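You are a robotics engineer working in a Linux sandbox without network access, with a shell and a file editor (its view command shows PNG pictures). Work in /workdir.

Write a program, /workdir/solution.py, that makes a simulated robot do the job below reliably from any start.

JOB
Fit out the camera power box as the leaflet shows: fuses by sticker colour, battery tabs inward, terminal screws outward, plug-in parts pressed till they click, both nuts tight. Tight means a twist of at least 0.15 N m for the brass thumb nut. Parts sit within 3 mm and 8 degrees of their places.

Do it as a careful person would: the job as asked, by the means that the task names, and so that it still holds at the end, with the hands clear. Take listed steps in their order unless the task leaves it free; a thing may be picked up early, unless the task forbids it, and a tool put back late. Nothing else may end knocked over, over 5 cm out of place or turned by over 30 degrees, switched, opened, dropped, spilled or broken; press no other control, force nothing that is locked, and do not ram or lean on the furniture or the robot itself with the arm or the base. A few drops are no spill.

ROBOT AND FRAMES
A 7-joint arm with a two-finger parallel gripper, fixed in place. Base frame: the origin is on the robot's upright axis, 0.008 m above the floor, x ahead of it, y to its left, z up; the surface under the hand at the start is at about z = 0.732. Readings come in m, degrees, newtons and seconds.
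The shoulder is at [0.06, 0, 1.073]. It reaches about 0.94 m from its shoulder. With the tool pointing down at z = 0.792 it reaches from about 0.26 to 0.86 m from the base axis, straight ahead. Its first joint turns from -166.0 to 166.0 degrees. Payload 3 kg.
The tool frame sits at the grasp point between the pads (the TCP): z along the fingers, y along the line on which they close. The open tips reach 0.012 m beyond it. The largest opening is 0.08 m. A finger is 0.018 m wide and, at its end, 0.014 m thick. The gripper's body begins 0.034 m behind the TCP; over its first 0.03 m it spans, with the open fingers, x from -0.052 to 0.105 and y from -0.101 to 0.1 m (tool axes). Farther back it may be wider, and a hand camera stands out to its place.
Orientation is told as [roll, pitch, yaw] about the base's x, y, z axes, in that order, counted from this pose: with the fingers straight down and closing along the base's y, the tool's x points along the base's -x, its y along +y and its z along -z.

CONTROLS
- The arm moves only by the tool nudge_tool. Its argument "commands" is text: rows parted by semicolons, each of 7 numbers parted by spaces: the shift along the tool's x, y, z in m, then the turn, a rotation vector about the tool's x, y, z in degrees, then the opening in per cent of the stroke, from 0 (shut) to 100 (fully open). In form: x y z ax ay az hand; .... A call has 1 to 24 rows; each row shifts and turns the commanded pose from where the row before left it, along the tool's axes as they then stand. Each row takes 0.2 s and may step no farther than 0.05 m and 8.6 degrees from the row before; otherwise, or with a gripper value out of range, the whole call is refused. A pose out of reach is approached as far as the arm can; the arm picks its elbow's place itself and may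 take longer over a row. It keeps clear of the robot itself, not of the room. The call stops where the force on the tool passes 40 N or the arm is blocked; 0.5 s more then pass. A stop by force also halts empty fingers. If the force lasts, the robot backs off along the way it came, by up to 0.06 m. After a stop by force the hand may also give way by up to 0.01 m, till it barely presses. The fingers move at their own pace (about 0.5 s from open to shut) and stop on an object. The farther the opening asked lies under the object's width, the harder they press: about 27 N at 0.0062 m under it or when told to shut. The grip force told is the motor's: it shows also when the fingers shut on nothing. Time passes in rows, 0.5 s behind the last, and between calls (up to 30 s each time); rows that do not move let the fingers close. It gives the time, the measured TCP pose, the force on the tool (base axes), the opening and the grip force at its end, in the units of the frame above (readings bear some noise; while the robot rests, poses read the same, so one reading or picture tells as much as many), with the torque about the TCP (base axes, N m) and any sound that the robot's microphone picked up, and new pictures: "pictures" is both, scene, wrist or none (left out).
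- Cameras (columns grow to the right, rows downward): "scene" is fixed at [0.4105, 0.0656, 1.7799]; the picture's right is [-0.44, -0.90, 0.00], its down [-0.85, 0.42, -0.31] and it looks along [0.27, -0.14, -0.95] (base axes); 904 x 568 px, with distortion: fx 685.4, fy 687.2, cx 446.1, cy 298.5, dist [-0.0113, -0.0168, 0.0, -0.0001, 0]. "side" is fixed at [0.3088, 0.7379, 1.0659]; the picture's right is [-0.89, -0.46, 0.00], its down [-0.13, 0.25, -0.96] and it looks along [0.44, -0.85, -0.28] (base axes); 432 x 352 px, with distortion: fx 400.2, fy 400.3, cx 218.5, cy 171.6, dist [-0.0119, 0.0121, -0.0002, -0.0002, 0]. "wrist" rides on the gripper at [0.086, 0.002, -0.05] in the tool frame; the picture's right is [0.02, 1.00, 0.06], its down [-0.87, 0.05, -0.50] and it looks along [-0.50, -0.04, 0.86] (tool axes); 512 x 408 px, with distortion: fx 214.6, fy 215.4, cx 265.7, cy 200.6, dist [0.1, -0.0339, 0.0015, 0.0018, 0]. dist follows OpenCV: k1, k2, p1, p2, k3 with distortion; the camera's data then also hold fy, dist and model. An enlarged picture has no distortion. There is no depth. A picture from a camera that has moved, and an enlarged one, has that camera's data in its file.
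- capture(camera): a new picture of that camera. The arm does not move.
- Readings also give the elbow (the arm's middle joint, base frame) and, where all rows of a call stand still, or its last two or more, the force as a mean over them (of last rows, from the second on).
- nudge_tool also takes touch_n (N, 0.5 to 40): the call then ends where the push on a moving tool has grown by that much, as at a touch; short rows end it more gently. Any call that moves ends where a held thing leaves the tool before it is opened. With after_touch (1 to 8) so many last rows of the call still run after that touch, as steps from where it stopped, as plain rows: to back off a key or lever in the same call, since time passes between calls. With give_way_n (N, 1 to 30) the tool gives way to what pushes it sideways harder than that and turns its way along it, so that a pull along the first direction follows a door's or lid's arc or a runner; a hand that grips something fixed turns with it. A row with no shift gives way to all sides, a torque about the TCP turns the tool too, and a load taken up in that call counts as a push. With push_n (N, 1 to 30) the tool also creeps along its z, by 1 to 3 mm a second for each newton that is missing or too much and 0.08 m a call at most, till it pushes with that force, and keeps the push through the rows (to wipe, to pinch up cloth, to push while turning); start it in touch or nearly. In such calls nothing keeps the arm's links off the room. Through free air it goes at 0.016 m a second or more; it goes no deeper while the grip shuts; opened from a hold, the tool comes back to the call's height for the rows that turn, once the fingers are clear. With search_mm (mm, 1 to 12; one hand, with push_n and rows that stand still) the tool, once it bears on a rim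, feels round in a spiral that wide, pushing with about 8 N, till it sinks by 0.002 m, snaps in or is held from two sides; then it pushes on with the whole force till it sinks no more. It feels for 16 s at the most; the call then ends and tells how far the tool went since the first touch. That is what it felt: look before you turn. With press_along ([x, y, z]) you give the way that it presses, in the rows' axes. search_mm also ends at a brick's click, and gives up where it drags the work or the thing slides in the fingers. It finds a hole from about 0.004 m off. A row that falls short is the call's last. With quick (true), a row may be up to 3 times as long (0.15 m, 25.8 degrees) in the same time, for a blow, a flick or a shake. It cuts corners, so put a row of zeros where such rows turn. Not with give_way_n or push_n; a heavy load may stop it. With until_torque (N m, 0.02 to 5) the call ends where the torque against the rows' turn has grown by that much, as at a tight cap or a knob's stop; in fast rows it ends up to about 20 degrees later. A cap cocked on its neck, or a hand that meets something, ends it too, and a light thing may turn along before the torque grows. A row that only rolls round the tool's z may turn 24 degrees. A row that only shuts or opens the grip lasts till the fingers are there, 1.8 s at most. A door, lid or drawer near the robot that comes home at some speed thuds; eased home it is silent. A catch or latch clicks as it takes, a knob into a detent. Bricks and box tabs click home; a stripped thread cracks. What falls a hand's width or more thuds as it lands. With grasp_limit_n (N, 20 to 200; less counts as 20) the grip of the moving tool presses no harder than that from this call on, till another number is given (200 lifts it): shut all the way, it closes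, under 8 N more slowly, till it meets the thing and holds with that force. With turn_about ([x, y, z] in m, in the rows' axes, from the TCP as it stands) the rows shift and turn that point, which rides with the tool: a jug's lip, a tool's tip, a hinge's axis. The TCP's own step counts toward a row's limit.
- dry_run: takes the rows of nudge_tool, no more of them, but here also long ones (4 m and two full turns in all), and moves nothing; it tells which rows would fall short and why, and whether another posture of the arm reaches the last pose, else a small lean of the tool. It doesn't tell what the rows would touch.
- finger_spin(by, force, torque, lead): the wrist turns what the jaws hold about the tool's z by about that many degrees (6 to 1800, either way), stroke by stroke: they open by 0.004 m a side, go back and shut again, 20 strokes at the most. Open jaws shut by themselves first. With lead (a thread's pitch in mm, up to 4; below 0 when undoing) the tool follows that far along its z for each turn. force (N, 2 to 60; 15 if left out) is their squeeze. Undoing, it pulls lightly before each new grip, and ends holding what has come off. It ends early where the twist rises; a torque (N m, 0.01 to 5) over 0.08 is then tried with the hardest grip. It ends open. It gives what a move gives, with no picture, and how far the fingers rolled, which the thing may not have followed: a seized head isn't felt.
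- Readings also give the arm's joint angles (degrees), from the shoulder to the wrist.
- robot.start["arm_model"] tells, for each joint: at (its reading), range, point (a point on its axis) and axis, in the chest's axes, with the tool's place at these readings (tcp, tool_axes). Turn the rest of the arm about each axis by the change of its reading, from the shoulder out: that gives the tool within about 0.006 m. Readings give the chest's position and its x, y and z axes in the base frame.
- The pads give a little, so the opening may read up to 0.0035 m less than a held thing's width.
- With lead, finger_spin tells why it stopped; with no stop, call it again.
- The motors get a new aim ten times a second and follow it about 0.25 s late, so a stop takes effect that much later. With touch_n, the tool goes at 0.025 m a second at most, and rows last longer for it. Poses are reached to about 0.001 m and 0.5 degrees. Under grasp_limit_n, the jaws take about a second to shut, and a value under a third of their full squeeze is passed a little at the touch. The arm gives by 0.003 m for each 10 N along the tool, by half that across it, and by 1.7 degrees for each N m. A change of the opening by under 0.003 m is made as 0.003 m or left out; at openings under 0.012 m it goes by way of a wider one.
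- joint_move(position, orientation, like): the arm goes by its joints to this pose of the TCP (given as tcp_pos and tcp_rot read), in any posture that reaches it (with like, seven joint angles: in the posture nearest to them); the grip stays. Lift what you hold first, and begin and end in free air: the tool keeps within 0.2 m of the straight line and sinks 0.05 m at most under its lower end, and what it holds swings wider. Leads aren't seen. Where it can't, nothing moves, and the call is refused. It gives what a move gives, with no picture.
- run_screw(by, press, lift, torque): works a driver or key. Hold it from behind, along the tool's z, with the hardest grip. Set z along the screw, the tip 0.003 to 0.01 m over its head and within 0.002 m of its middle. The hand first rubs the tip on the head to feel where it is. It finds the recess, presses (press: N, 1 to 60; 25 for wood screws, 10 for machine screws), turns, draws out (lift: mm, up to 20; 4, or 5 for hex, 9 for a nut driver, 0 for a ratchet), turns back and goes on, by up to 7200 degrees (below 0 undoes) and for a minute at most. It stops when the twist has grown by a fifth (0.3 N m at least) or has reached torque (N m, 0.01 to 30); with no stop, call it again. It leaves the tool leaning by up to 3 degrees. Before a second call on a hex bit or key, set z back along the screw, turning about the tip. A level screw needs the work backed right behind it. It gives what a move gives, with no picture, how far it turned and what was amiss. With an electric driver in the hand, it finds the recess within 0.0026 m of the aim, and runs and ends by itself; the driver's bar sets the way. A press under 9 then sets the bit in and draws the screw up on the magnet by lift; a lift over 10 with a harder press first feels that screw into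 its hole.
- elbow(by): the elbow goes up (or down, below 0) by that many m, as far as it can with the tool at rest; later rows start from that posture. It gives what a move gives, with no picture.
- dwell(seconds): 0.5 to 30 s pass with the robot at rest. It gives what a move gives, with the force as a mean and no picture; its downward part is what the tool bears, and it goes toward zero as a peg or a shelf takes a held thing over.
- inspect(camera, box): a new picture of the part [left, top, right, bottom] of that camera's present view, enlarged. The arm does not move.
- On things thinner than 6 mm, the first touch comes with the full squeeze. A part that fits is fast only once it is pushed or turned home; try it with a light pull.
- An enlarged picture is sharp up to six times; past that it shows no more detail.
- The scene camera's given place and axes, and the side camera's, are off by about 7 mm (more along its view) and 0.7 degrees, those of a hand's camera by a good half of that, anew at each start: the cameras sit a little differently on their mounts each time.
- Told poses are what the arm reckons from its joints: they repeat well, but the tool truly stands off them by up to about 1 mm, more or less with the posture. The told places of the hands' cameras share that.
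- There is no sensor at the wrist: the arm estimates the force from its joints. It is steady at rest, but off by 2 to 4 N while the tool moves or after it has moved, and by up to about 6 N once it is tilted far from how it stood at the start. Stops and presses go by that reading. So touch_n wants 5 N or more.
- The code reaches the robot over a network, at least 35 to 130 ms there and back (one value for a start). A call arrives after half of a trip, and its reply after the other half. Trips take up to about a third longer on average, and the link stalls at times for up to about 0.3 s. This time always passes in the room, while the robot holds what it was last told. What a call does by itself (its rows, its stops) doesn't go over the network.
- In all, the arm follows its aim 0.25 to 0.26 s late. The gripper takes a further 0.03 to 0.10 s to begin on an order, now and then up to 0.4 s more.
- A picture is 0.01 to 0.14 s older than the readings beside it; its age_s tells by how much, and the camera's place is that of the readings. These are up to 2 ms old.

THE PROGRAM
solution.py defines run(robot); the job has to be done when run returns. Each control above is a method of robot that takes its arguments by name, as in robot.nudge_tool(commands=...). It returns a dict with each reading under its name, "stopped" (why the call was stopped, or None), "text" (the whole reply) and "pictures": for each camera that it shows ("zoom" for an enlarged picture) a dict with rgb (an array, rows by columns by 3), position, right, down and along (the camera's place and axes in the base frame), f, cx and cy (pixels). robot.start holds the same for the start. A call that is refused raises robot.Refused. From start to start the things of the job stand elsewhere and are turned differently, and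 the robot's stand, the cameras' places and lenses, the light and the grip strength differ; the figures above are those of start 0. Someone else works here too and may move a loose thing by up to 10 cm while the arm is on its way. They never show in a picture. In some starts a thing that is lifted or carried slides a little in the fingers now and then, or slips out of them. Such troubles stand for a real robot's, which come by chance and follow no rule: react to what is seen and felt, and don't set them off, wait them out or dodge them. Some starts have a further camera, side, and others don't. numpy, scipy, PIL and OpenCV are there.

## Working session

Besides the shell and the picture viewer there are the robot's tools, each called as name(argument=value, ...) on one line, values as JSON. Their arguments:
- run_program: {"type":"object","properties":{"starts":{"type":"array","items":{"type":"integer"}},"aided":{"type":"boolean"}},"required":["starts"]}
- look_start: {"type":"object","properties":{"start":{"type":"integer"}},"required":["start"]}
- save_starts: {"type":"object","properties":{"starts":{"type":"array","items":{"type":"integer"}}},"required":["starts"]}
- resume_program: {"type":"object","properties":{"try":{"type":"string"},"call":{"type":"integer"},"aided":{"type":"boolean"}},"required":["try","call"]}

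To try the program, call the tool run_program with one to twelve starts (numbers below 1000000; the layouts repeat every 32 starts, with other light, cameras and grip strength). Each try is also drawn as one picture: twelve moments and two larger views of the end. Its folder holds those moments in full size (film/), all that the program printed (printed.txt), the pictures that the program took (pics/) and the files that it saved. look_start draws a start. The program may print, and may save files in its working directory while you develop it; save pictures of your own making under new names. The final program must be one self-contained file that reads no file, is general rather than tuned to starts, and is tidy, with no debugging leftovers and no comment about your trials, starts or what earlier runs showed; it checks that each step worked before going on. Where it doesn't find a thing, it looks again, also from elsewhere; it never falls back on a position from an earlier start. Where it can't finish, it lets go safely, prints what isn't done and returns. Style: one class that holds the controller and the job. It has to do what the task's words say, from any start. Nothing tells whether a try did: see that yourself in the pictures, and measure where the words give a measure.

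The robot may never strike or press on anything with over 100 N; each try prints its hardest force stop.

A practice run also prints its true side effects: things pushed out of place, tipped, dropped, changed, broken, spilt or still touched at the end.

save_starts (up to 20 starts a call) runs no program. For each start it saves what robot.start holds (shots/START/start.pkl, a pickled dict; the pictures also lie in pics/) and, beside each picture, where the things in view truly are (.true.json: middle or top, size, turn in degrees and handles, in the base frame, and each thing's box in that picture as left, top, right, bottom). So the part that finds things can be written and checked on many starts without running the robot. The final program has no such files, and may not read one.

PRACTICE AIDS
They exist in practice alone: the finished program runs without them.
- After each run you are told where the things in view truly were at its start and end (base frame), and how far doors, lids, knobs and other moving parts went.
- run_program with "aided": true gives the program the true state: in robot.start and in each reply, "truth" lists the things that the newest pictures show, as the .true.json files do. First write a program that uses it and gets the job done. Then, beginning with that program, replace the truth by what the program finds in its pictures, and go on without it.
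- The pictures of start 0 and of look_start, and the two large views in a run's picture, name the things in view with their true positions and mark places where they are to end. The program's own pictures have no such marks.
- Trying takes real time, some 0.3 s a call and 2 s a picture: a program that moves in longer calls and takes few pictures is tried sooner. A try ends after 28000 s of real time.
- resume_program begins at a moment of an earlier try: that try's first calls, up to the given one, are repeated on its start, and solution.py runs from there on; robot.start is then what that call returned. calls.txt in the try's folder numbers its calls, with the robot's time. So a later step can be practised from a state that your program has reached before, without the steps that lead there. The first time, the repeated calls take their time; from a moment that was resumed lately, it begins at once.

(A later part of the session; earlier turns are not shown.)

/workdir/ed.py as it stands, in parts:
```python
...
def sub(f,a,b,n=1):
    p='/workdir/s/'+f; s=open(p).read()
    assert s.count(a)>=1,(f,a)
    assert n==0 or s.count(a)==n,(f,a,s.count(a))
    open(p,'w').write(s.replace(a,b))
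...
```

```bash
cd /workdir && cat s/50_plan.py s/60_handle.py
```

```text
    # -------------------------------------------------------------------------- planning a move

    def grip_attitudes(self, part, askew):
        """Tool axes that close on two opposite faces of the part, or askew to them, with the faces' normal and a cost."""
        up, normals = upmost(part.frame), []
        pairs = 2 if part.kind.shape == 'fuse' else 3
        for axis in (part.frame @ part.kind.alike)[:, :3, :pairs].swapaxes(1, 2).reshape(-1, 3):
            if abs(axis @ up) < 0.05 and all(abs(axis @ other) < 0.99 for other in normals):
                normals += [axis, -axis]
        yaws = (0,) if part.kind.shape == 'nut' else (0, 15, -15, 25, -25, 33, -33, 44)
        skews = list(itertools.product(yaws, (0, 8, -8, 13, -13, 18, -18, 25, -25)))[1:] if askew else [(0, 0)]
        tilts = (-34, -26, -14, 0, 14, 28, 40, 50) if askew else (-40, -36, -32, -24, -16, -8, 0, 8, 16, 24, 35, 45, 48, 50, 52, 55, 58)
        for normal, (yaw, roll), tilt in itertools.product(normals, skews, tilts):
            axes = np.column_stack([np.cross(normal, -up), normal, -up]) @ rot(Z * yaw) @ rot(X * roll) @ rot(Y * tilt)
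            if axes[2, 2] < -0.5 and part.kind.half @ np.abs(normal @ part.frame[:3, :3]) < 35:
                yield axes, normal, 0.004 * abs(tilt) + 0.006 * abs(yaw) + 0.02 * abs(roll)

    def grips(self, part, askew):
        """Ways to take the part with enough of the pads on it, each with the pose in which the pads then hold it."""
        kind, up, middle = part.kind, upmost(part.frame), part.frame[:3, 3]
        hull = kind.hull.clip((-12, -99, -99), (12, 99, 99)) if kind.large else kind.hull
        hull = apply(part.frame, hull) - middle
        top, height = (hull @ up).max(), np.ptp(hull @ up)
        depths = [*(height - np.array([0.7, 1.4, 2.4])), 5, 6, 7, 9, 11, 14, 19]
        depths = np.array([depth for depth in depths if 2 < depth < min(20, height - 0.6 + 30 * norm(up[:2]))])
        rows = [np.zeros(0, GRIP)]
        for axes, normal, cost in self.grip_attitudes(part, askew):
            closing, sideways, lengthwise = axes[:, 1], unit(np.cross(up, axes[:, 1])), np.cross(up, normal)
            width, inward = np.ptp(hull @ closing), np.cross(closing, sideways)
            inward *= -np.sign(inward @ up)
            centring = closing * ((hull @ closing).max() - width / 2)
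            if kind.large:
                width = (np.ptp(hull @ normal) + 24 * norm(np.cross(normal, closing))) / (normal @ closing)
            if width > 76:
                continue
            pad = PAD @ axes.T
            over_tip = pad @ up - (corners(hand_blocks(width + 4)[:2]) @ axes.T @ up).min()
            sunk = over_tip < np.maximum(depths, over_tip.min() + 1)[:, None]
            slides = np.array([0, 0.25, -0.25, 0.5, -0.5, 0.8, -0.8] + ([] if kind.large or askew else [1.2, -1.2]))
            slides = slides[:, None] * lengthwise * (kind.half @ np.abs(lengthwise @ part.frame[:3, :3]))
            deep = (top - depths + over_tip[0] - pad[0] @ up) / (inward @ up)
            places = deep[:, None] * inward - (sunk @ pad @ sideways / sunk.sum(1))[:, None] * sideways
            places = (places[:, None] + slides).reshape(-1, 3)
            on_part = (np.abs((places[:, None] + pad) @ part.frame[:3, :3]) < kind.half).all(-1)
            area = on_part.mean(1) * 17.5 * 19
            lever = np.abs((places + on_part @ pad / np.maximum(on_part.sum(1), 1)[:, None]) @ lengthwise)
            face = min(300, 4 * kind.half.prod() / (kind.half @ np.abs(normal @ part.frame[:3, :3])))
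            merit = np.sqrt(np.minimum(area / face, 0.8)) - 0.025 * lever - cost
            tools = pose(places + middle + centring, axes)
            holds = pose(axes=rot(swing(normal @ axes, Y))) @ inv(tools) @ part.frame
            good = np.flatnonzero((area > 0.17 * face) & reachable(tools))
            rows.append(np.array([(tools[i], holds[i], width, width, lever[i], merit[i]) for i in good], GRIP))
        return np.concatenate(rows)

    def mishaps_at(self, tools):
        """How often something has gone wrong near each of these tool poses."""
        return sum(((norm((tools - mishap)[:, :3, 3]) < 20) & (np.abs(tools - mishap)[:, :3, :3].max((1, 2), initial=0) < 0.3)
                    for mishap in self.mishaps), np.zeros(len(tools), int))

    def room_for(self, tools, widths, obstacles):
        """For each tool pose, a merit for the room around the hand (-inf without any) and the opening to use."""
        hands = np.repeat(join([hand_blocks(3.4), hand_blocks(8.4)[:4], hand_blocks(13)[:4]])[None], len(tools), 0)
        hands[:, :, 1, 3] += np.sign(hands[:, :, 1, 3]) * widths[:, None] / 2
        spare = clearance(moved(tools, hands), obstacles, 6.0) - (MARGINS + 2 * MARGINS[:4])
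        roomy = (spare[:, 9:13] > 0).all(1) * (1 + (spare[:, 13:] > 0).all(1))
        mishaps = self.mishaps_at(tools)
        merit = 0.11 * roomy + 0.1 * spare[:, :2].min(1, initial=2) + 0.05 * spare[:, 2:7].min(1, initial=3)
        merit += 0.05 * np.minimum(spare[:, 8], 3) - 0.5 * mishaps
        opening = widths + np.array([3.6, 5.0, 8.5])[np.minimum(roomy, 2 - mishaps % 2)]
        return np.where((spare[:, :9] > 0).all(1), merit, -np.inf), np.minimum(opening, 80)

    def turns_needed(self, kind, frame):
        """How many quarter turns between the fingers it takes to get the part upright."""
        up = max((variant[2, :3] for variant in frame @ kind.alike), key=lambda axis: axis[2])
        if abs(up[2]) > 0.7:
            return 0 if up[2] > 0 else 2
        return 1 if np.ptp(kind.hull @ unit(np.cross(up, Z))) < 71 else 2

    def free_spots(self, part, parking):
        """Two places on the bare table in front of the mat, with room to work on the part or only to park it."""
        near, pull, spacing = (self.in_box(300, -180, TABLE), 1, 50) if parking else (part.frame[:3, 3], 0.1, 140)
        spots = self.in_box(np.arange(-330, 400, 30), np.array([[-180], [-210], [-240]]), TABLE).reshape(-1, 3)
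        cost = pull * norm(spots - near) + np.abs(norm((spots - SHOULDER)[:, :2]) - 530)
        for other in self.loose_parts([part]):
            cost += 5 * np.maximum(0, spacing + other.kind.half.max() - norm(spots - other.frame[:3, 3]))
        first = spots[cost.argmin()]
        return [first, spots[(cost + 1000 * (norm(spots - first) < 100)).argmin()]]

    def table_places(self, kind, spots, turns, tips=(0,)):
        """Steady poses on the table from which that many turns are still to go.

        A lying part is best taken again when its top points 60 degrees to one side of the robot.
        """
        places = []
        for (rank, spot), yaw in itertools.product(enumerate(spots), (0, 30, 60)):
            for axes in rot(Z * (bearing(spot - SHOULDER) + yaw)) @ CUBE_TURNS:
                on_edge = kind.shape in ('fuse', 'strap') and np.ptp(kind.hull @ axes[2]) > 9
                if self.turns_needed(kind, pose(axes=axes)) == turns and not on_edge:
                    merit = -abs(axes[:, 2] @ unit((spot - SHOULDER) * (1, 1, 0)) + 0.5) - 0.2 * rank
                    for tipped in (rot(axis * tip) @ axes for tip in tips for axis in axes.T[:3 if tip else 1]):
                        places.append((pose(spot - Z * (kind.hull @ tipped[2]).min(), tipped), merit))
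        return places

    def holder_places(self, kind):
        """Poses of a fuse that stands in a holder, upright or leaning a little."""
        foot, holders = pose(Z * kind.half[2]), SOCKETS['fuse holder'] if kind.shape == 'fuse' else []
        return [(self.box @ pose(np.array([x, y, rim]) * self.scale, rot(Z * yaw) @ rot(X * lean)) @ foot, -0.02 * abs(lean))
                for x, y, _, _, rim in holders for yaw in (90, -90) for lean in (0, 4, -4, 8, -8)]

    def best_pair(self, grips, places, obstacles):
        """The best of these grips on a part and of these places for it, or None if none go together."""
        best, in_part = None, inv(grips['hold'])
        for place, merit in sorted(places, key=lambda entry: -entry[1]) if len(grips) else ():
            tools = place @ in_part
            merits = grips['merit'] + merit - 0.004 * angle(tools[:, :3, 2], -Z)
            chosen = np.flatnonzero((tools[:, 2, 2] < -0.5) & (merits + 0.7 > (best.merit if best else -np.inf)))
            chosen = chosen[reachable(tools[chosen])]
            if len(chosen):
                room, openings = self.room_for(tools[chosen], grips['width'][chosen], obstacles)
                room += merits[chosen] - 0.0002 * np.abs(heading(tools[chosen])[1] - heading(grips['tool'][chosen])[1])
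                if room.max() > (best.merit if best else -np.inf):
                    best = Record(index=chosen[room.argmax()], place=place, merit=room.max(), release=openings[room.argmax()])
        return best

    @staticmethod
    def under(part, obstacles):
        """The obstacles with the ground no higher than the part, which tells best how high it lies."""
        obstacles, ground = obstacles.copy(), obstacles[:, :2, 4].min(1) > 40
        obstacles[ground, 2, 3] += np.clip(clearance(part.blocks, obstacles[ground]).min(), -2, 0)
        return obstacles

    def free_grips(self, part, askew, obstacles):
        """The grips for which the hand has room."""
        grips = self.grips(part, askew)
        for batch in np.array_split(grips, len(grips) // 2000 + 1):
            room, batch['opening'] = self.room_for(batch['tool'], batch['width'], obstacles)
            room[clearance(moved(batch['tool'], hand_blocks(0)[4:]), part.blocks).min(1, initial=9) < 1] = -np.inf
            batch['merit'] += room
        return grips[(grips['merit'] > -np.inf) & (self.mishaps_at(grips['tool']) < 2)]

    def way_out(self, part, obstacles):
        """Level motions that slide a hemmed-in part, bit by bit, to where the fingers have room round it."""
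        middle = part.frame[:3, 3]
        foot = np.append(middle[:2], apply(part.frame, part.kind.hull)[:, 2].min())
        raised = obstacles[bounds(obstacles)[1][2] > foot[2] + 2.5]
        grid = np.stack(np.mgrid[-120:121:3, -120:121:3, -90:91:15], -1)
        motions = pose(middle + grid * (1, 1, 0), rot(grid[0, 0] * Z)) @ pose(-middle)
        start = tuple(np.array(grid.shape[:3]) // 2)
        room = clearance(moved(motions, part.blocks), raised, 6.0).min(-1)
        borne = clearance(moved(pose(foot + grid[:, :, :1] * (1, 1, 0)), block(0, 0, 1, 1, 0, 1)), obstacles)[..., 0] < 2.5
        cost = 4 * np.exp(-room.clip(-5) / 1.5) + 10 * ~ndimage.minimum_filter(borne, 5)
        cost[(room < min(room[start], 0) - 1) | ~borne] = np.inf
        level = levelled(part.frame)
        lying = Record(kind=part.kind, frame=pose(foot - Z * (part.kind.hull @ level[2, :3]).min(), level))
        final, free, grips = np.full(cost.shape, np.inf), borne & (room > 3), self.grips(lying, False)
        for axis in range(3):
            alike = grips[np.abs(grips['hold'][:, 1, axis]) > 0.9]
            for grip in alike[np.argsort(alike['merit'])[-1:]]:
                tools = motions[free] @ grip['tool']
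                spare = clearance(moved(tools, hand_blocks(grip['width'])[:6]), raised, 8.0).min(1, initial=8)
                penalty = 4 * (8 - spare) + 50 * self.mishaps_at(tools) + 50 * (norm(tools[:, :2, 3]) > 830)
                final[free] = np.minimum(final[free], np.where(spare > 2.5, penalty, np.inf))
        return motions[cheapest_way(cost, final, start)]

    def plan_drag(self, part, obstacles):
        """A drag under a finger tip that takes the part as far as it can on its way out, or None."""
        motions, hull = self.way_out(part, obstacles), apply(part.frame, part.kind.hull)
        top = hull[:, 2].max()
        crown = np.append(hull[hull[:, 2] > top - 3, :2].mean(0), top - 1)
        offsets = np.array(list(itertools.product((0, -4, 4, -8, 8), (0, -4, 4, -7, 7), [-12])))
        drags = []
        for opening in (1.0, 22.0, 45.0, 80.0) if len(motions) > 1 else ():
            tools = (pose(crown, spins(24) @ DOWN)[:, None] @ pose(offsets + Y * (opening / 2 + 7))).reshape(-1, 4, 4)
            merit = -0.4 * np.tile(norm(offsets[:, :2]), 24) - 0.02 * opening - 20 * self.mishaps_at(tools)
            spare = np.where(merit > -40, 4.0, 0)
            for count, motion in enumerate(motions):
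                ends = motion @ tools[spare > 0]
                room = (clearance(moved(ends, hand_blocks(opening)), obstacles, 8.0) - MARGINS).min(1, initial=4)
                spare[spare > 0] = np.minimum(spare[spare > 0], room * reachable(ends))
                if count and spare.max() > 0:
                    best = np.argmax(np.where(spare > 0, merit + spare, -np.inf))
                    drags.append(Record(goal='drag', askew=False, tool=tools[best], path=motions[:count + 1] @ tools[best],
                                        hold=inv(tools[best]) @ part.frame, place=motion @ part.frame, opening=opening,
                                        merit=merit[best] + spare[best] + count))
        return max(drags, key=lambda drag: drag.merit, default=None)

    @staticmethod
    def fit_to_install(kind, grips):
        """Whether each grip holds the part from above, by its middle and by the faces that its seat leaves free."""
        straight = np.abs(grips['hold'][:, 2, 2]) > (0.999 if kind.shape == 'nut' else 0.98)
        faces = np.abs(grips['hold'][:, 1, :3]) @ {'terminal': X, 'fuse': Y}.get(kind.shape, X + Y) > 0.9
        return straight & faces & (grips['lever'] < (0.3 * kind.half[0] if kind.large else 1.5))

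    def plan(self, part, step=None, ignore=()):
        """The move that brings the part nearest to its seat: into it, upright, or to a free spot of the table."""
        kind, obstacles = part.kind, join([self.obstacles([part, *ignore]), self.keep_out])
        spots = self.free_spots(part, step is None)
        in_the_way = join(other.blocks for other in self.loose_parts([part, *ignore]))
        rests = [('table', self.table_places(kind, spots, turns)) for turns in range(3)]
        tips = (55, -55, 68, -68) if kind.shape in ('fuse', 'strap') else (12, -12, 22, -22)
        tipped = ('table', self.table_places(kind, spots[:1], int(kind.shape != 'strap'), tips))
        for askew in (False, True):
            grips = self.free_grips(part, askew, self.under(part, obstacles))
            stages = [rests[self.turns_needed(kind, part.frame)]]
            if step and not askew:
                stages = [('seat', [(seat, 0) for seat in step.seat @ kind.alike]), ('holder', self.holder_places(kind))]
            stages += [*rests[:2], tipped, rests[2]]
            for goal, places in stages:
                usable = self.fit_to_install(kind, grips) | (goal != 'seat')
                places = [entry for entry in places if clearance(moved(entry[0], kind.blocks), in_the_way).min() > 0.5]
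                move = self.best_pair(grips[usable], places, obstacles)
                if move:
                    grip = grips[usable][move.index]
                    return Record(goal=goal, askew=askew, place=move.place, release=move.release,
                                  **dict(zip(GRIP.names, grip)))
            drag = None if askew or kind.large else self.plan_drag(part, self.under(part, obstacles))
            if drag:
                return drag
        return None

    # -------------------------------------------------------------------------- handling

    def lose_hold(self):
        name, self.held = self.held.kind.name, None
        raise RuntimeError(f'the {name} slipped out of the fingers')

    def pick(self, part, move):
        closing = move.tool[:3, 1]
        upward = unit(Z - closing * closing[2])
        depth = corners(part.blocks)[:, 2].max() - corners(moved(move.tool, hand_blocks(move.opening)[:2]))[:, 2].min()
        self.rise()
        self.opening = move.opening
        self.line_up(shifted(move.tool, upward * (depth + 3)), 0.08 * (move.opening - move.width))
        if all(self.creep(move.tool) > 1.5 for _ in range(2)):
            self.mishaps.append(move.tool)
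            raise RuntimeError(f'the fingers did not get round the {part.kind.name}')
        short = (inv(self.tool) @ move.tool)[:3, 3] * (1, 0, 1)
        self.set_fingers(0)
        width = np.ptp(part.kind.hull @ move.hold[1, :3])
        if self.gap < 2 or not move.askew and abs(self.gap + 1 - width) > 2.5:
            self.mishaps.append(move.tool)
            raise RuntimeError(f'the fingers did not take the {part.kind.name}')
        self.forget(part)
        self.held = Record(kind=part.kind, frame=shifted(move.hold, short))
        self.move(shifted(self.aim, 6 * Z), 3)

    def drag(self, part, move):
        """Slide the part along under the finger tips; returns it as it is seen afterwards."""
        self.rise()
        self.opening = move.opening
        self.line_up(shifted(move.tool, 3 * Z), 0.5)
        path = [self.aim] * 3
        for corner in shifted(move.path, Z * (self.aim - move.tool)[2, 3]):
            path += list(between(path[-1], corner, 4.5, 5.1))
        self.follow(path, push_n=5)
        self.forget(part)
        dragged = self.note(part.kind, self.tool @ move.hold)
        self.move(shifted(self.aim, 8 * Z), 4)
        dragged = self.look_again(dragged)
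        if norm((dragged.frame - part.frame)[:3, 3]) < 2:
            self.mishaps.append(move.tool)
            raise RuntimeError(f'the {part.kind.name} did not follow the fingers')
        return dragged

    def let_go(self, opening):
        """Open the fingers where they are and draw them up; returns the part as it should now lie."""
        part, self.held = self.note(self.held.kind, self.tool @ self.held.frame), None
        self.set_fingers(max(opening, self.gap + 3.2))
        self.rise()
        return part

    def feel_in(self, place, entry, touch):
        """Lower the part into an opening, trying round about till it goes in; returns whether it did."""
        target = place @ inv(self.held.frame)
        for x, y in TRIALS:
            trial = shifted(target, levelled(place)[:3, :3] @ (x, y, 0))
            if (x, y) == (0, 0):
                self.line_up(shifted(trial, Z * (entry + 3)))
            else:
                self.run_path([shifted(self.aim, 2 * Z), shifted(trial, Z * (entry + 2))])
            self.creep(shifted(trial, -0.8 * Z), 1.5, touch)
            if self.tool[2, 3] - target[2, 3] < np.clip(entry - 4, 1.8, 8):
                return True
        return False

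    def press(self, force, travel):
        """Push straight down, giving way to the sides, till a click; returns whether there was one."""
        self.sounds, rest, lowest = '', self.force, self.tool[2, 3] - travel
        self.creep(shifted(self.aim, -travel * Z), 2, 6)
        for _ in range(20):
            push = self.force - rest
            if 'snap' in self.sounds or push[2] > force or self.tool[2, 3] < lowest:
                break
            sideways = 0.08 * (push - push.clip(-1.5, 1.5)) * (1, 1, 0)
            if self.follow(between(self.aim, shifted(self.aim, sideways - Z * np.clip((force - push[2]) / 5, 1, 2.5)), 1.3)):
                break
        self.follow(between(self.aim, shifted(self.tool, -0.5 * Z), 4))
        return 'snap' in self.sounds

    def plug_in(self, step, place):
        """Feel for the socket and push the part in; returns whether it went in."""
        target = place @ inv(self.held.frame)
        for reach in (3, 5):
            self.line_up(shifted(target, Z * (step.entry + 7)))
            self.sounds = ''
            self.creep(target, 2, 6)
            if 'snap' not in self.sounds:
                self.follow([self.aim] * 4, push_n=28, search_mm=reach, press_along=(-self.aim[2, :3]).tolist())
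            step.clicked, offset = 'snap' in self.sounds, (self.tool - target)[:3, 3]
            if step.clicked or offset[2] < step.entry - 2 and norm(offset[:2]) < 2:
                return True
        return False

    def stand_over(self, part, point, opening):
        """Bring the empty fingers straight down to a point over the part, turned so that the hand has room."""
        tools = np.array([pose(point, tool_axes(bearing(point - SHOULDER) + yaw)) for yaw in (45, 0, 90, -45)])
        room = clearance(moved(shifted(tools, -10 * Z), hand_blocks(opening)[2:]), self.obstacles([part])).min(1)
        self.rise()
        self.opening = opening
        self.line_up(tools[np.argmax(room + 100 * reachable(tools))], 0.4)

    def press_home(self, step, part):
        """Press on a part that stands in its socket with the shut fingers."""
        self.stand_over(part, apply(step.seat, Z * (step.kind.half[2] + step.entry + 15)), 1.0)
        step.clicked = self.press(33, step.entry + 5)

    def spin(self, turn, squeeze=60, torque=NUT_TORQUE):
        """Turn the nut between the fingers, then unwind the wrist; returns whether the nut has become tight."""
        reply = self.read(self.robot.finger_spin(by=turn, force=squeeze, torque=torque, lead=1.0))
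        self.aim, self.opening = self.tool.copy(), self.gap
        self.follow([self.aim @ pose(axes=rot(-Z * back)) for back in np.arange(8, self.joints[6] - 50, 8)])
        return 'torque asked' in reply['text']

    def start_nut(self, step, place):
        """Set the nut on its stud and run it down, but not so far that it tips the strap."""
        if not self.feel_in(shifted(place, 6 * Z), step.entry - 6, 6):
            return False
        self.held = None
        for _ in range(2):
            self.spin(900, 15)
        return True

    def tighten(self, step, part):
        """Turn the nut till it resists with the torque, and give it a last firm twist."""
        self.stand_over(part, part.frame[:3, 3] + 6 * Z, 32.0)
        step.tight = any(self.spin(700) for _ in range(4))
        self.spin(70, torque=1.5 * NUT_TORQUE)
```

```bash
cd /workdir && cat s/80_job.py s/99_tail.py s/x_debug.py s/x_t.py; ./mk
```

```text
    # -------------------------------------------------------------------------- the job

    def list_steps(self):
        """The leaflet's steps in order, each with its part's seat and how far above that the way in begins."""
        def step(kind, x, y, bottom, rim, clicks=False, yaw=0):
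            seat = self.box @ pose(np.array([x, y, bottom]) * self.scale - Z * kind.hull[:, 2].min(), rot(Z * yaw))
            return Record(kind=kind, seat=seat, entry=(rim - bottom) * self.scale, clicks=clicks, clicked=False,
                          tight=False, done=False)

        def plugs(kinds, bottom, clicks=True, yaw=0):
            return [step(kind, x, y, bottom, rim, clicks, yaw) for kind, (x, y, _, _, rim) in zip(kinds, SOCKETS[kinds[0].shape])]

        kinds = self.kinds
        return [plugs([kinds['supply']], FLOOR), plugs([kinds['battery']], FLOOR, False),
                [step(kinds['strap'], *np.mean(STUDS, 0), 41.3, STUD_TOP)],
                [step(kinds['nut'], x, y, 49.4, STUD_TOP) for x, y in STUDS], plugs([kinds['relay']], 0),
                plugs(self.stickers, 3.1, yaw=90), plugs([kinds['terminal']] * 6, 0.9)]

    @staticmethod
    def in_seat(part, step, up=2.2, lean=6.5):
        errors = inv(step.seat) @ part.frame @ part.kind.alike
        turned = angle(errors[0, :3, 2], Z) if part.kind.shape == 'nut' else norm(rotvec(errors)).min()
        return part.kind is step.kind and norm(errors[0, :2, 3]) < 2.4 and -2.2 < errors[0, 2, 3] < up and turned < lean

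    def check_seat(self, step, part):
        """Judge a part at its seat, after sending it home if it stands short of that; returns it as last seen."""
        if self.in_seat(part, step, step.entry, 12):
            if step.clicks and not step.clicked:
                self.press_home(step, part)
                part = self.look_again(part)
            elif step.kind.shape == 'nut' and not self.in_seat(part, step):
                self.tighten(step, part)
        if not self.in_seat(part, step):
            part = self.look_again(part, (1, 2))
        step.done = part.fitted = self.in_seat(part, step) and step.clicked == step.clicks
        return part

    def install(self, step, move):
        """Bring the held part into its seat and check it there."""
        if step.clicks:
            entered = self.plug_in(step, move.place)
        elif step.kind.shape == 'nut':
            entered = self.start_nut(step, move.place)
        else:
            entered = self.feel_in(move.place, step.entry, 9)
        if not entered:
            raise RuntimeError(f'the {step.kind.name} did not go in')
        part = self.let_go(move.release) if self.held else self.note(step.kind, step.seat)
        return self.check_seat(step, self.look_again(part))

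    def carry_out(self, part, move, step=None):
        """Make a planned move; returns the part as it is seen afterwards."""
        if move.goal == 'drag':
            return self.drag(part, move)
        self.pick(part, move)
        if move.goal == 'seat':
            return self.install(step, move)
        if move.goal == 'table':
            self.travel(move.place @ inv(self.held.frame))
            self.creep(shifted(move.place @ inv(self.held.frame), -0.7 * Z))
        elif not self.feel_in(move.place, 6, 6):
            raise RuntimeError('the fuse did not go into the holder')
        placed = self.let_go(move.release)
        placed.set_out = part.set_out + 1 if step else 0
        return self.look_again(placed)

    def helps(self, part, move):
        return move is not None and (move.goal != 'table' or not part.set_out or
                                     self.turns_needed(part.kind, move.place) < self.turns_needed(part.kind, part.frame))

    def make_way(self, part, step, depth=2):
        """Park one of the loose parts that hinder this one; returns whether that was possible."""
        others = self.loose_parts([part])
        move = self.plan(part, step, others)
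        if move is None or step and not self.helps(part, move):
            return False
        tools = np.array([move.tool, move.place @ inv(move.hold)])
        bodies = join([*moved(tools, hand_blocks(move.opening)), moved(move.place, part.kind.blocks)])
        for other in others:
            if clearance(bodies, other.blocks).min() < 3:
                other = self.look_again(other)
                aside = self.plan(other)
                if aside:
                    self.carry_out(other, aside)
                if aside or depth and self.make_way(other, None, depth - 1):
                    return True
        return False

    def advance(self, steps):
        """Take the part that is nearest to being fitted, and move it on for as long as that helps."""
        for step, part in itertools.product(steps, self.loose_parts()):
            if not step.done and self.in_seat(part, step, step.entry, 12) and self.check_seat(step, part).fitted:
                return
        waiting = {step.kind.name: step for step in reversed(steps) if not step.done}
        parts = sorted((part for part in self.loose_parts() if part.kind.name in waiting),
                       key=lambda part: (self.turns_needed(part.kind, part.frame), -part.set_out))
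        part = next((part for part in parts if self.helps(part, self.plan(part, waiting[part.kind.name]))), None)
        if part:
            part, step = self.look_again(part), waiting[part.kind.name]
            for _ in range(4):
                move = None if step.done else self.plan(part, step)
                if not self.helps(part, move):
                    break
                part = self.carry_out(part, move, step)
        elif not any(self.make_way(part, waiting[part.kind.name]) for part in parts):
            for part in parts:
                part.set_out = 0
            self.mishaps = []
            raise RuntimeError(f'no way was found to take the {" or the ".join(waiting)}')

    def put_aside(self):
        """Lay what the hand still holds on the table."""
        part = Record(kind=self.held.kind, frame=self.tool @ self.held.frame)
        spot = self.free_spots(part, False)[0]
        lean = heading(self.tool)[0]
        axes = rot(-lean) @ self.tool[:3, :3]
        bodies = moved(pose(axes=axes), join([hand_blocks(self.gap), moved(self.held.frame, part.kind.blocks)]))
        target = pose(spot - Z * corners(bodies)[:, 2].min(), axes)
        self.travel(target)
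        self.creep(shifted(target, -Z))
        self.let_go(self.gap + 16)

    def clear_hand(self):
        """Get the hand empty and clear of things."""
        if self.held:
            self.put_aside()
        if self.opening < self.gap - 1:
            self.set_fingers(self.gap + 4)
        self.rise()
        self.opening = 80.0

    def persist(self, action, finished, tries):
        """Repeat an action till it is finished, taking stock anew after each failure; returns whether it was."""
        for _ in range(tries):
            if finished():
                break
            try:
                if self.unsure:
                    place = self.tool[:3, 3]
                    self.clear_hand()
                    if self.steps:
                        self.search(place)
                        self.unsure = False
                action()
            except (RuntimeError, self.robot.Refused) as trouble:
                print(f'Trying again: {trouble}')
                self.unsure = True
        return finished()

    def tighten_nuts(self, steps):
        """Tighten the nuts in turn, since each one tips the strap under the other."""
        for step in (steps[1], steps[0], steps[1]):
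            self.tighten(step, next(part for part in self.parts if self.in_seat(part, step)))

    def fit_out(self):
        """Take the leaflet's steps in order, up to one that cannot be done."""
        for steps in self.groups:
            if not self.persist(lambda: self.advance(steps), lambda: all(step.done for step in steps), 8 + 5 * len(steps)):
                return
            if steps[0].kind.shape == 'nut':
                if not self.persist(lambda: self.tighten_nuts(steps), lambda: all(step.tight for step in steps), 3):
                    return

    def withdraw(self):
        for action in (self.clear_hand, self.clear_hand, lambda: self.travel(self.home)):
            try:
                action()
            except (RuntimeError, self.robot.Refused) as trouble:
                print(f'While withdrawing: {trouble}')

    def run(self):
        if self.persist(self.measure_box, lambda: bool(self.stickers), 3):
            self.groups = self.list_steps()
            self.steps = sum(self.groups, [])
            self.fit_out()
            left = [step.kind.name for step in self.steps if not step.done]
            left += ['tightening a nut' for step in self.steps if step.kind.shape == 'nut' and not step.tight]
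        else:
            left = ['the whole job, as the box could not be made out']
        self.unsure = False
        self.withdraw()
        print(f'Not done: {", ".join(left)}.' if left else 'The power box is fitted out.')

def run(robot):
    PowerBoxFitter(robot).run()


import pickle, time, re, traceback
np.set_printoptions(precision=1, suppress=True, linewidth=200)
_log=open('log.txt','w')
NAME={'terminal':'terminal block','battery':'stand-by battery','strap':'battery strap','supply':'supply module'}
class Spy:
    def __init__(s,r): s.r=r; s.start=r.start; s.Refused=r.Refused; s.truth=[]; s.n=0; s.t=0
    def __getattr__(s,n):
        def f(**k):
            d=getattr(s.r,n)(**k); s.n+=1; s.t=d.get('time_s',s.t)
            if n=='inspect': s.truth=d.get('truth') or []
            for l in d['text'].split('\n'):
                if n!='inspect' and l.split(':')[0] not in ('mean force','time_s','tcp_pos','tcp_rot','force','torque','finger_gap','gripper_force','joint angles','elbow','chest position','chest axes','stops so far') and 'joints allow' not in l and 'as much as was asked' not in l and n not in('elbow','finger_spin'): log('    >>',l[:170])
            if n=='finger_spin': log('    spin',k['by'],re.findall(r'rolled: (\S+)',d['text']),[l[:60] for l in d['text'].split('\n') if 'stopped' in l or 'heard' in l])
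            return d
        return f
SPY=None
def log(*a): _print('%d'%SPY.n,*a,file=_log,flush=True)
_print=print
def print(*a): log('!!',*a); _print(*a)
class Debug(PowerBoxFitter):
    def b(j,p): return (apply(inv(j.box),p)/j.scale).round()
    def err(j,kind,frame):
        T=[t for t in SPY.truth if t['name']==NAME.get(kind.name,kind.name)]
        c=apply(frame,(kind.hull.max(0)+kind.hull.min(0))/2)
        if not T: return None
        t=min(T,key=lambda t:norm(np.array(t['centre'])*1000-c)); return np.array(t['centre'])*1000-c,t['yaw'],t['tilt']
    def dump(j,tag,**k):
        vs=[Record(**{a:b for a,b in v.__dict__.items() if a not in('tree','masks','points')}) for v in k.pop('views',[])]
        pickle.dump(dict(views=vs,box=j.box,scale=j.scale,me=j.mount_error,mount=j.mount,lens=j.lens if not vs else None,cast=j.cast,tool=j.tool,aim=j.aim,gap=j.gap,opening=j.opening,truth=SPY.truth,done=[s.done for s in j.steps],flags=[(s.clicked,s.tight) for s in j.steps],home=j.home,stickers=[s.name for s in j.stickers],parts=[(p.kind.name,p.frame,p.fitted,p.set_out) for p in j.parts],**k),open('%04d_%s.pkl'%(SPY.n,tag),'wb'))
    def locate(j,views,kind,point,hints=()):
        r=super().locate(views,kind,point,hints); j.sc.append('%s %.2f'%(kind.name,r[1])); j.views=views; j.best=max(j.best,r[1]); return r
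    def study(j,point,kinds,attempt=0,hints=()):
        j.sc=[]; j.views=[]; j.best=0; p=super().study(point,kinds,attempt,hints)
        if p: j.forget(p)
        if j.best<0.62: j.dump('study',views=j.views,point=point,kinds=[k.name for k in kinds],hints=hints)
        if p: j.parts.append(p)
        x=''
        if p:
            x='up %s'%p.frame[2,:3].round(2).tolist()
            if len(hints): x+=' moved %s %.0f'%((p.frame-hints[0])[:3,3]@j.box[:3,:3],norm(rotvec(inv(hints[0])@p.frame@p.kind.alike)).min())
            e=j.err(p.kind,p.frame)
            if e and norm(e[0])>2: x+=' TRUTH-OFF %s'%e[0]
        log('  study',j.b(point),*j.sc,x); return p
    def search(j,near):
        log('search'); super().search(near); log('search end, missing',[k.name for k in j.missing()])
    def advance(j,steps):
        j.dump('state'); super().advance(steps)
    def carry_out(j,part,m,step=None):
        f=lambda T:'t%.0f/r%.0f'%(np.degrees(np.arctan2(T[2,0],-T[2,2])),np.degrees(np.arcsin(T[2,1])))
        g=inv(m.hold)
        log('MOVE',part.kind.name,j.b(part.frame[:3,3]),'%s%s%s %s>%s c%s o%.0f,%.0f'%(m.goal,'*' if m.askew else '','' if step else ' PARK',f(m.tool),f(m.place@g),'xyz'[np.abs(g[:3,1]).argmax()],m.opening-getattr(m,'width',0),getattr(m,'release',0)-getattr(m,'width',0)),j.b(m.place[:3,3]),'t=%.0f'%SPY.t)
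        return super().carry_out(part,m,step)
    def pick(j,part,m):
        try: super().pick(part,m)
        except RuntimeError: log('  gap %.1f for %.1f'%(j.gap,m.width),'short',(j.tool-m.tool)[:3,3]@j.box[:3,:3],j.force); j.dump('short',move=m); raise
    def plug_in(j,step,place):
        n=SPY.n; T=place@inv(j.held.frame); r=super().plug_in(step,place); log('  plug_in',r,step.clicked,'calls',SPY.n-n,(j.tool-T)[:3,3]@j.box[:3,:3],j.force); return r
    def feel_in(j,place,entry,touch):
        n=SPY.n; T=place@inv(j.held.frame); r=super().feel_in(place,entry,touch); log('  feel_in',r,'calls',SPY.n-n,(j.tool-T)[:3,3]@j.box[:3,:3],j.force); return r
    def follow(j,*a,**k):
        r=super().follow(*a,**k)
        if getattr(j,'tr',None) is not None: j.tr.append((j.tool[2,3],j.force))
        return r
    def press(j,force,travel):
        j.tr=[]; z=j.tool[2,3]-travel+2; f=j.force
        try: r=super().press(force,travel); return r
        finally: log('  press',' '.join('%.1f:%.0f/%.0f'%(a-z,(b-f)[2],norm((b-f)[:2])) for a,b in j.tr)); j.tr=None
    def press_home(j,*a):
        log('  PRESS_HOME'); super().press_home(*a)
    def install(j,step,move):
        p=super().install(step,move); e=inv(step.seat)@p.frame@p.kind.alike
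        log('  DONE' if step.done else '  NOT SEATED',p.kind.name,e[0,:3,3],norm(rotvec(e)).min().round(1)); return p
def run(robot):
    global SPY
    SPY=Spy(robot); j=Debug(SPY); t0=time.time(); c0=time.process_time()
    try: j.run()
    except Exception: log('!! CRASH',traceback.format_exc())
    j.dump('end'); log('END done',sum(s.done for s in j.steps),'scale %.3f'%j.scale,'sim %.0f real %.0f cpu %.0f'%(SPY.t,time.time()-t0,time.process_time()-c0))
def restore(robot,f):
    global SPY
    SPY=Spy(robot); D=pickle.load(open(f,'rb')); SPY.n=int(f.split('/')[-1][:4])
    SPY.start=dict(robot.start,pictures={'wrist':D['lens']}); j=Debug(SPY)
    j.box,j.scale,j.mount_error,j.mount,j.cast=D['box'],D['scale'],D['me'],D['mount'],D['cast']
    j.kinds=kit(j.scale); j.stickers=[j.kinds[n] for n in D['stickers']]
    j.fixtures,j.keep_out=j.on_site(fixture_blocks()),j.on_site(keep_out_blocks())
    j.groups=j.list_steps(); j.steps=sum(j.groups,[])
    for s,d in zip(j.steps,D['done']): s.done=d
    for n,fr,fit,so in D['parts']: j.note(j.kinds[n],fr).__dict__.update(set_out=so,fitted=fit)
    j.aim,j.opening,j.home,j.unsure=D['aim'],D['opening'],D['home'],False
    for s,f in zip(j.steps,D['flags']): s.clicked,s.tight=f
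    return j
def run(robot):
    j=restore(robot,'/workdir/runs/021_start8/0310_state.pkl')
    for p in j.loose_parts(): log(p.kind.name,j.b(p.frame[:3,3]))
    def drag(p,d,n,off=(0,0),yaw=0,op=1.):
        top=corners(p.blocks)[:,2].max(); c=p.frame[:3,3]; B=j.box[:3,:3]
        j.rise(); j.opening=op
        T=pose(np.r_[c[:2],top+12]+B@(*off,0),tool_axes(yaw)); j.line_up(shifted(T,3*Z))
        j.creep(shifted(T,-2*Z),1.5,5); log(' touch',(j.tool-T)[:3,3],j.force)
        j.follow(between(j.aim,shifted(j.aim,B@(*d,0)),3),push_n=n); log(' end',(j.tool-T)[:3,3]@B,j.force,(j.aim-j.tool)[:3,3])
        j.follow([shifted(j.aim,10*Z)]); log(' lag',(j.aim-j.tool)[:3,3]); j.note_lag()
        j.rise(); j.forget(p); log(' DRAG',p.kind.name,d,n,off)
        q=j.study(c+B@(*d,0)/2,[p.kind],0,[shifted(p.frame,B@(*d,0))]); return q
    def near(name,x,y): return min((p for p in j.loose_parts() if p.kind.shape==name),key=lambda p:norm(p.frame[:2,3]-(x,y)))
    try:
        p=j.look_again(near('fuse',704,245))
        p=drag(p,(0,25),5,(0,5),90); p=drag(p,(25,0),4,(0,8)); p=drag(p,(0,25),8,(10,0))
        p=j.carry_out(p,j.plan(p))
        p=drag(p,(0,-25),5); p=drag(p,(25,0),5,(0,8))
        p=j.look_again(near('terminal',559,124))
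        p=drag(p,(0,-15),5)
    except Exception: log(traceback.format_exc())
1692 solution.py
```

```bash
cd /workdir && cat ed.py && python - <<'E'
from ed import *
sub('50_plan',"""            slides = np.array([0, 0.25, -0.25, 0.5, -0.5, 0.8, -0.8] + ([] if kind.large or askew else [1.2, -1.2]))
""","""            slides = np.array([0, 0.25, -0.25, 0.5, -0.5, 0.8, -0.8, 1.2, -1.2])[:7 if kind.large else 3 if askew else 9]
""")
sub('50_plan',"tips = (55, -55, 68, -68) if","tips = (55, -55, 64, -64) if")
E
./mk; cat m1.py; cat g8.py
```

```text
import re
def sub(f,a,b,n=1):
    p='/workdir/s/'+f; s=open(p).read()
    assert s.count(a)>=1,(f,a)
    assert n==0 or s.count(a)==n,(f,a,s.count(a))
    open(p,'w').write(s.replace(a,b))
def method(f,name,new):
    p='/workdir/s/'+f; s=open(p).read()
    m=re.search(r'(    @staticmethod\n)?    def %s\(.*?\n(?=\n    def |\n    @static|\n    # ---|\n*\Z)'%name,s,re.S); assert m,name
    s=s[:m.start()]+new.lstrip('\n')+s[m.end()+(0 if new else 1):]
    open(p,'w').write(s)
1692 solution.py
from dev import *
# Monte Carlo: drop a part at random, settle it, and run the planner to the seat
def settle(j,kind,xy,rng,obs):
    F=pose(j.in_box(*xy,90),Rotation.random(random_state=rng.integers(1e9)).as_matrix())
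    if rng.random()<.6: F=levelled(F)
    near=obs[clearance(obs,moved(pose(j.in_box(*xy,0)),block(0,0,1,1,-50,100)),150.)<30+kind.half.max()*1.5]
    gap=lambda Fs:clearance(moved(Fs,kind.blocks),near,1.).min(1)
    Fs=shifted(F,-np.arange(0,130,.3)[:,None]*Z); F=Fs[np.argmax(gap(Fs)<0)-1]
    for it in range(60):
        s=(1.5 if it<45 else .4)*rng.random((150,1)); k=50/kind.half.max()
        Fs=pose(F[:3,3]+rng.normal(size=(150,3))*s*(.6,.6,1)-Z*s*.3,rot(rng.normal(size=(150,3))*s*k)@F[:3,:3])
        z=np.where(gap(Fs)>0,Fs[:,2,3]+.15*norm((Fs-F)[:,:2,3]),1e9)
        if z.min()<F[2,3]: F=Fs[z.argmin()]
    return flat(F,kind) if angle(upmost(F),Z)<4 else F
def flat(F,kind):
    G=levelled(F)
    if kind.shape=='fuse' and abs(F[2,1])>.3: G=pose(F[:3,3],rot(swing(F[:3,1]*np.sign(F[2,1]),Z))@F[:3,:3])
    return shifted(G,Z*(apply(F,kind.hull)[:,2].min()-apply(G,kind.hull)[:,2].min()))
def trial(seed,shape,where):
    rng=np.random.default_rng(seed); fs=[f for f in sorted(glob.glob('runs/021_*/*_end.pkl'))]
    j,D=state(fs[seed%len(fs)]); j.parts=[]
    i=rng.choice([i for i,s in enumerate(j.steps) if s.kind.shape==shape]); st=j.steps[i]; kind=st.kind
    for k,s in enumerate(j.steps):
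        s.done=k<i
        if s.done: j.note(s.kind,s.seat).fitted=True
    sx,sy,_=apply(inv(j.box),st.seat[:3,3])/j.scale
    xy={'table':(rng.uniform(-400,450),rng.uniform(-260,-70)),'left':(rng.uniform(-400,-125),rng.uniform(-100,80)),'box':(sx+rng.normal()*15,rng.uniform(-50,sy+10))}[where]
    p=j.note(kind,settle(j,kind,xy,rng,j.obstacles())); out=[]
    head='%d %s up%s'%(seed,(apply(inv(j.box),p.frame[:3,3])/j.scale).round(),p.frame[2,:3].round(1))
    for n in range(9):
        m=j.plan(p,st); out.append(describe(j,p,m))
        if m is None or m.goal=='seat': break
        j.forget(p); p=j.note(kind,flat(m.place,kind) if m.goal=='table' or m.goal=='drag' and len(m.path)>5 else m.place)
    return bool(m and m.goal=='seat'),head,out,j,p,st
if __name__=='__main__':
    for a in sys.argv[2:]:
        shape,where=a.split(':'); R=[]; t=time.time()
        for seed in range(int(sys.argv[1])):
            ok,head,out,*_=trial(seed,shape,where); R.append((ok,len(out),sum('drag' in o for o in out),sum('*' in o for o in out)))
            if not ok and sum(not r[0] for r in R)<9: print('  ',head,out[:2],len(out))
        print(a,np.mean(R,0),'%.0fs'%(time.time()-t),flush=True)
from dev import *
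F=pickle.load(open('fits.pkl','rb'))
def sim(j,verbose=False):
    out=[]
    def carry(p,m,step=None):
        out.append('%s %s%s'%(p.kind.name,'' if step else 'PARK ',describe(j,p,m))); j.forget(p)
        if m.goal=='seat': step.done=True; q=j.note(p.kind,step.seat); q.fitted=True; return q
        fr=m.place
        if m.goal=='table':
            fr=levelled(fr)
        q=j.note(p.kind,fr); q.set_out=p.set_out+1 if step and m.goal!='drag' else 0; return q
    j.carry_out=carry; j.look_again=lambda p:p; j.search=lambda *a,**k:None; j.check_seat=lambda s,p:p
    k=0; bad=[]
    for g in j.list_steps():
        steps=j.steps[k:k+len(g)]; k+=len(g); fails=0
        for i in range(30):
            if not any(p.kind is s.kind and not s.done for p in j.loose_parts() for s in steps) or fails>1: break
            try: j.advance(steps)
            except RuntimeError as e: fails+=1; out.append('!! %s'%e)
        for s in steps:
            if not s.done:
                c=[p for p in j.loose_parts() if p.kind is s.kind]
                if c: bad.append((s.kind.name,(apply(inv(j.box),c[0].frame[:3,3])/j.scale).round())); j.forget(c[0])
                s.done=True; j.note(s.kind,s.seat).fitted=True
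    if verbose: print('\n'.join(out))
    return len(out),sum('PARK' in o for o in out),sum('*' in o for o in out),[o for o in out if 'drag' in o],bad
def setup(D):
    j=fulljob(D)
    for x in F:
        if x['n']==D['n'] and x['sc']>.5 and all(norm(p.frame[:3,3]-x['T'][:3,3])>3 for p in j.parts): j.note(j.kinds[x['k'].name],x['T'])
    return j
if __name__=='__main__':
  for D in data():
    if len(sys.argv)>1 and str(D['n']) not in sys.argv[1:]: continue
    j=setup(D); t=time.time()
    print('== start',D['n'],'shoulder',(apply(inv(j.box),SHOULDER)).round(),sim(j,len(sys.argv)>1),'%.0fs'%(time.time()-t))Traceback (most recent call last):
  File "<stdin>", line 2, in <module>
  File "/workdir/ed.py", line 3, in sub
    p='/workdir/s/'+f; s=open(p).read()
                         ~~~~^^^
FileNotFoundError: [Errno 2] No such file or directory: '/workdir/s/50_plan'
```

```bash
cd /workdir && python - <<'E'
from ed import *
sub('50_plan.py',"""            slides = np.array([0, 0.25, -0.25, 0.5, -0.5, 0.8, -0.8] + ([] if kind.large or askew else [1.2, -1.2]))
""","""            slides = np.array([0, 0.25, -0.25, 0.5, -0.5, 0.8, -0.8, 1.2, -1.2])[:7 if kind.large else 3 if askew else 9]
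""")
sub('50_plan.py',"tips = (55, -55, 68, -68) if","tips = (55, -55, 64, -64) if")
E
./mk; (timeout 550 python g8.py > a.txt 2>&1 &) ; timeout 550 python m1.py 30 fuse:left fuse:box terminal:box > b.txt 2>&1; cat a.txt b.txt | cut -c1-260
```

```text
1692 solution.py
fuse:left [1.   2.97 0.2  0.07] 54s
   23 [-111.  -36.   -4.] up[-0.   0.3 -1. ] ['NONE'] 1
fuse:box [0.97 3.33 0.53 0.  ] 72s
terminal:box [1.   3.07 0.17 0.  ] 51s
```

```bash
cd /workdir && sleep 200; cat a.txt | cut -c1-250; pgrep -f g8.py
```

```text
== start 0 shoulder [ -34. -596.  318.] (35, 0, 1, ['purple fuse drag [-14. -10.] -15 o1', 'red fuse drag [-2. -9.] 30 o1'], []) 23s
== start 1 shoulder [ 122. -636.  301.] (37, 0, 1, ['purple fuse drag [-0. -8.] 30 o1'], []) 22s
== start 11 shoulder [ -70. -543.  314.] (32, 0, 0, ['red fuse drag [ 37. -25.] -15 o1'], []) 20s
== start 12 shoulder [ -96. -587.  308.] (30, 0, 0, [], []) 16s
== start 13 shoulder [ -26. -628.  304.] (40, 0, 1, ['orange fuse drag [-10.  33.] -45 o22'], []) 30s
== start 3 shoulder [-168. -601.  317.] (38, 0, 2, ['purple fuse drag [-24. -10.] -15 o1'], []) 32s
== start 4 shoulder [  45. -663.  307.] (40, 0, 0, ['purple fuse drag [-8. -0.] 30 o1', 'purple fuse drag [-2.  6.] 30 o45', 'orange fuse drag [-25. -18.] -30 o1'], []) 32s
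== start 5 shoulder [ -18. -656.  304.] (38, 0, 1, ['purple fuse drag [-17.   2.] 15 o1'], []) 20s
== start 6 shoulder [  -5. -582.  308.] (40, 0, 0, ['red fuse drag [  2. -24.] -60 o1'], []) 22s
== start 7 shoulder [-115. -565.  306.] (34, 0, 0, [], []) 19s
== start 8 shoulder [ -62. -603.  307.] (36, 0, 0, ['red fuse drag [ -7. -24.] -45 o1'], []) 22s
== start 9 shoulder [ -43. -663.  315.] (34, 0, 0, [], []) 13s
```

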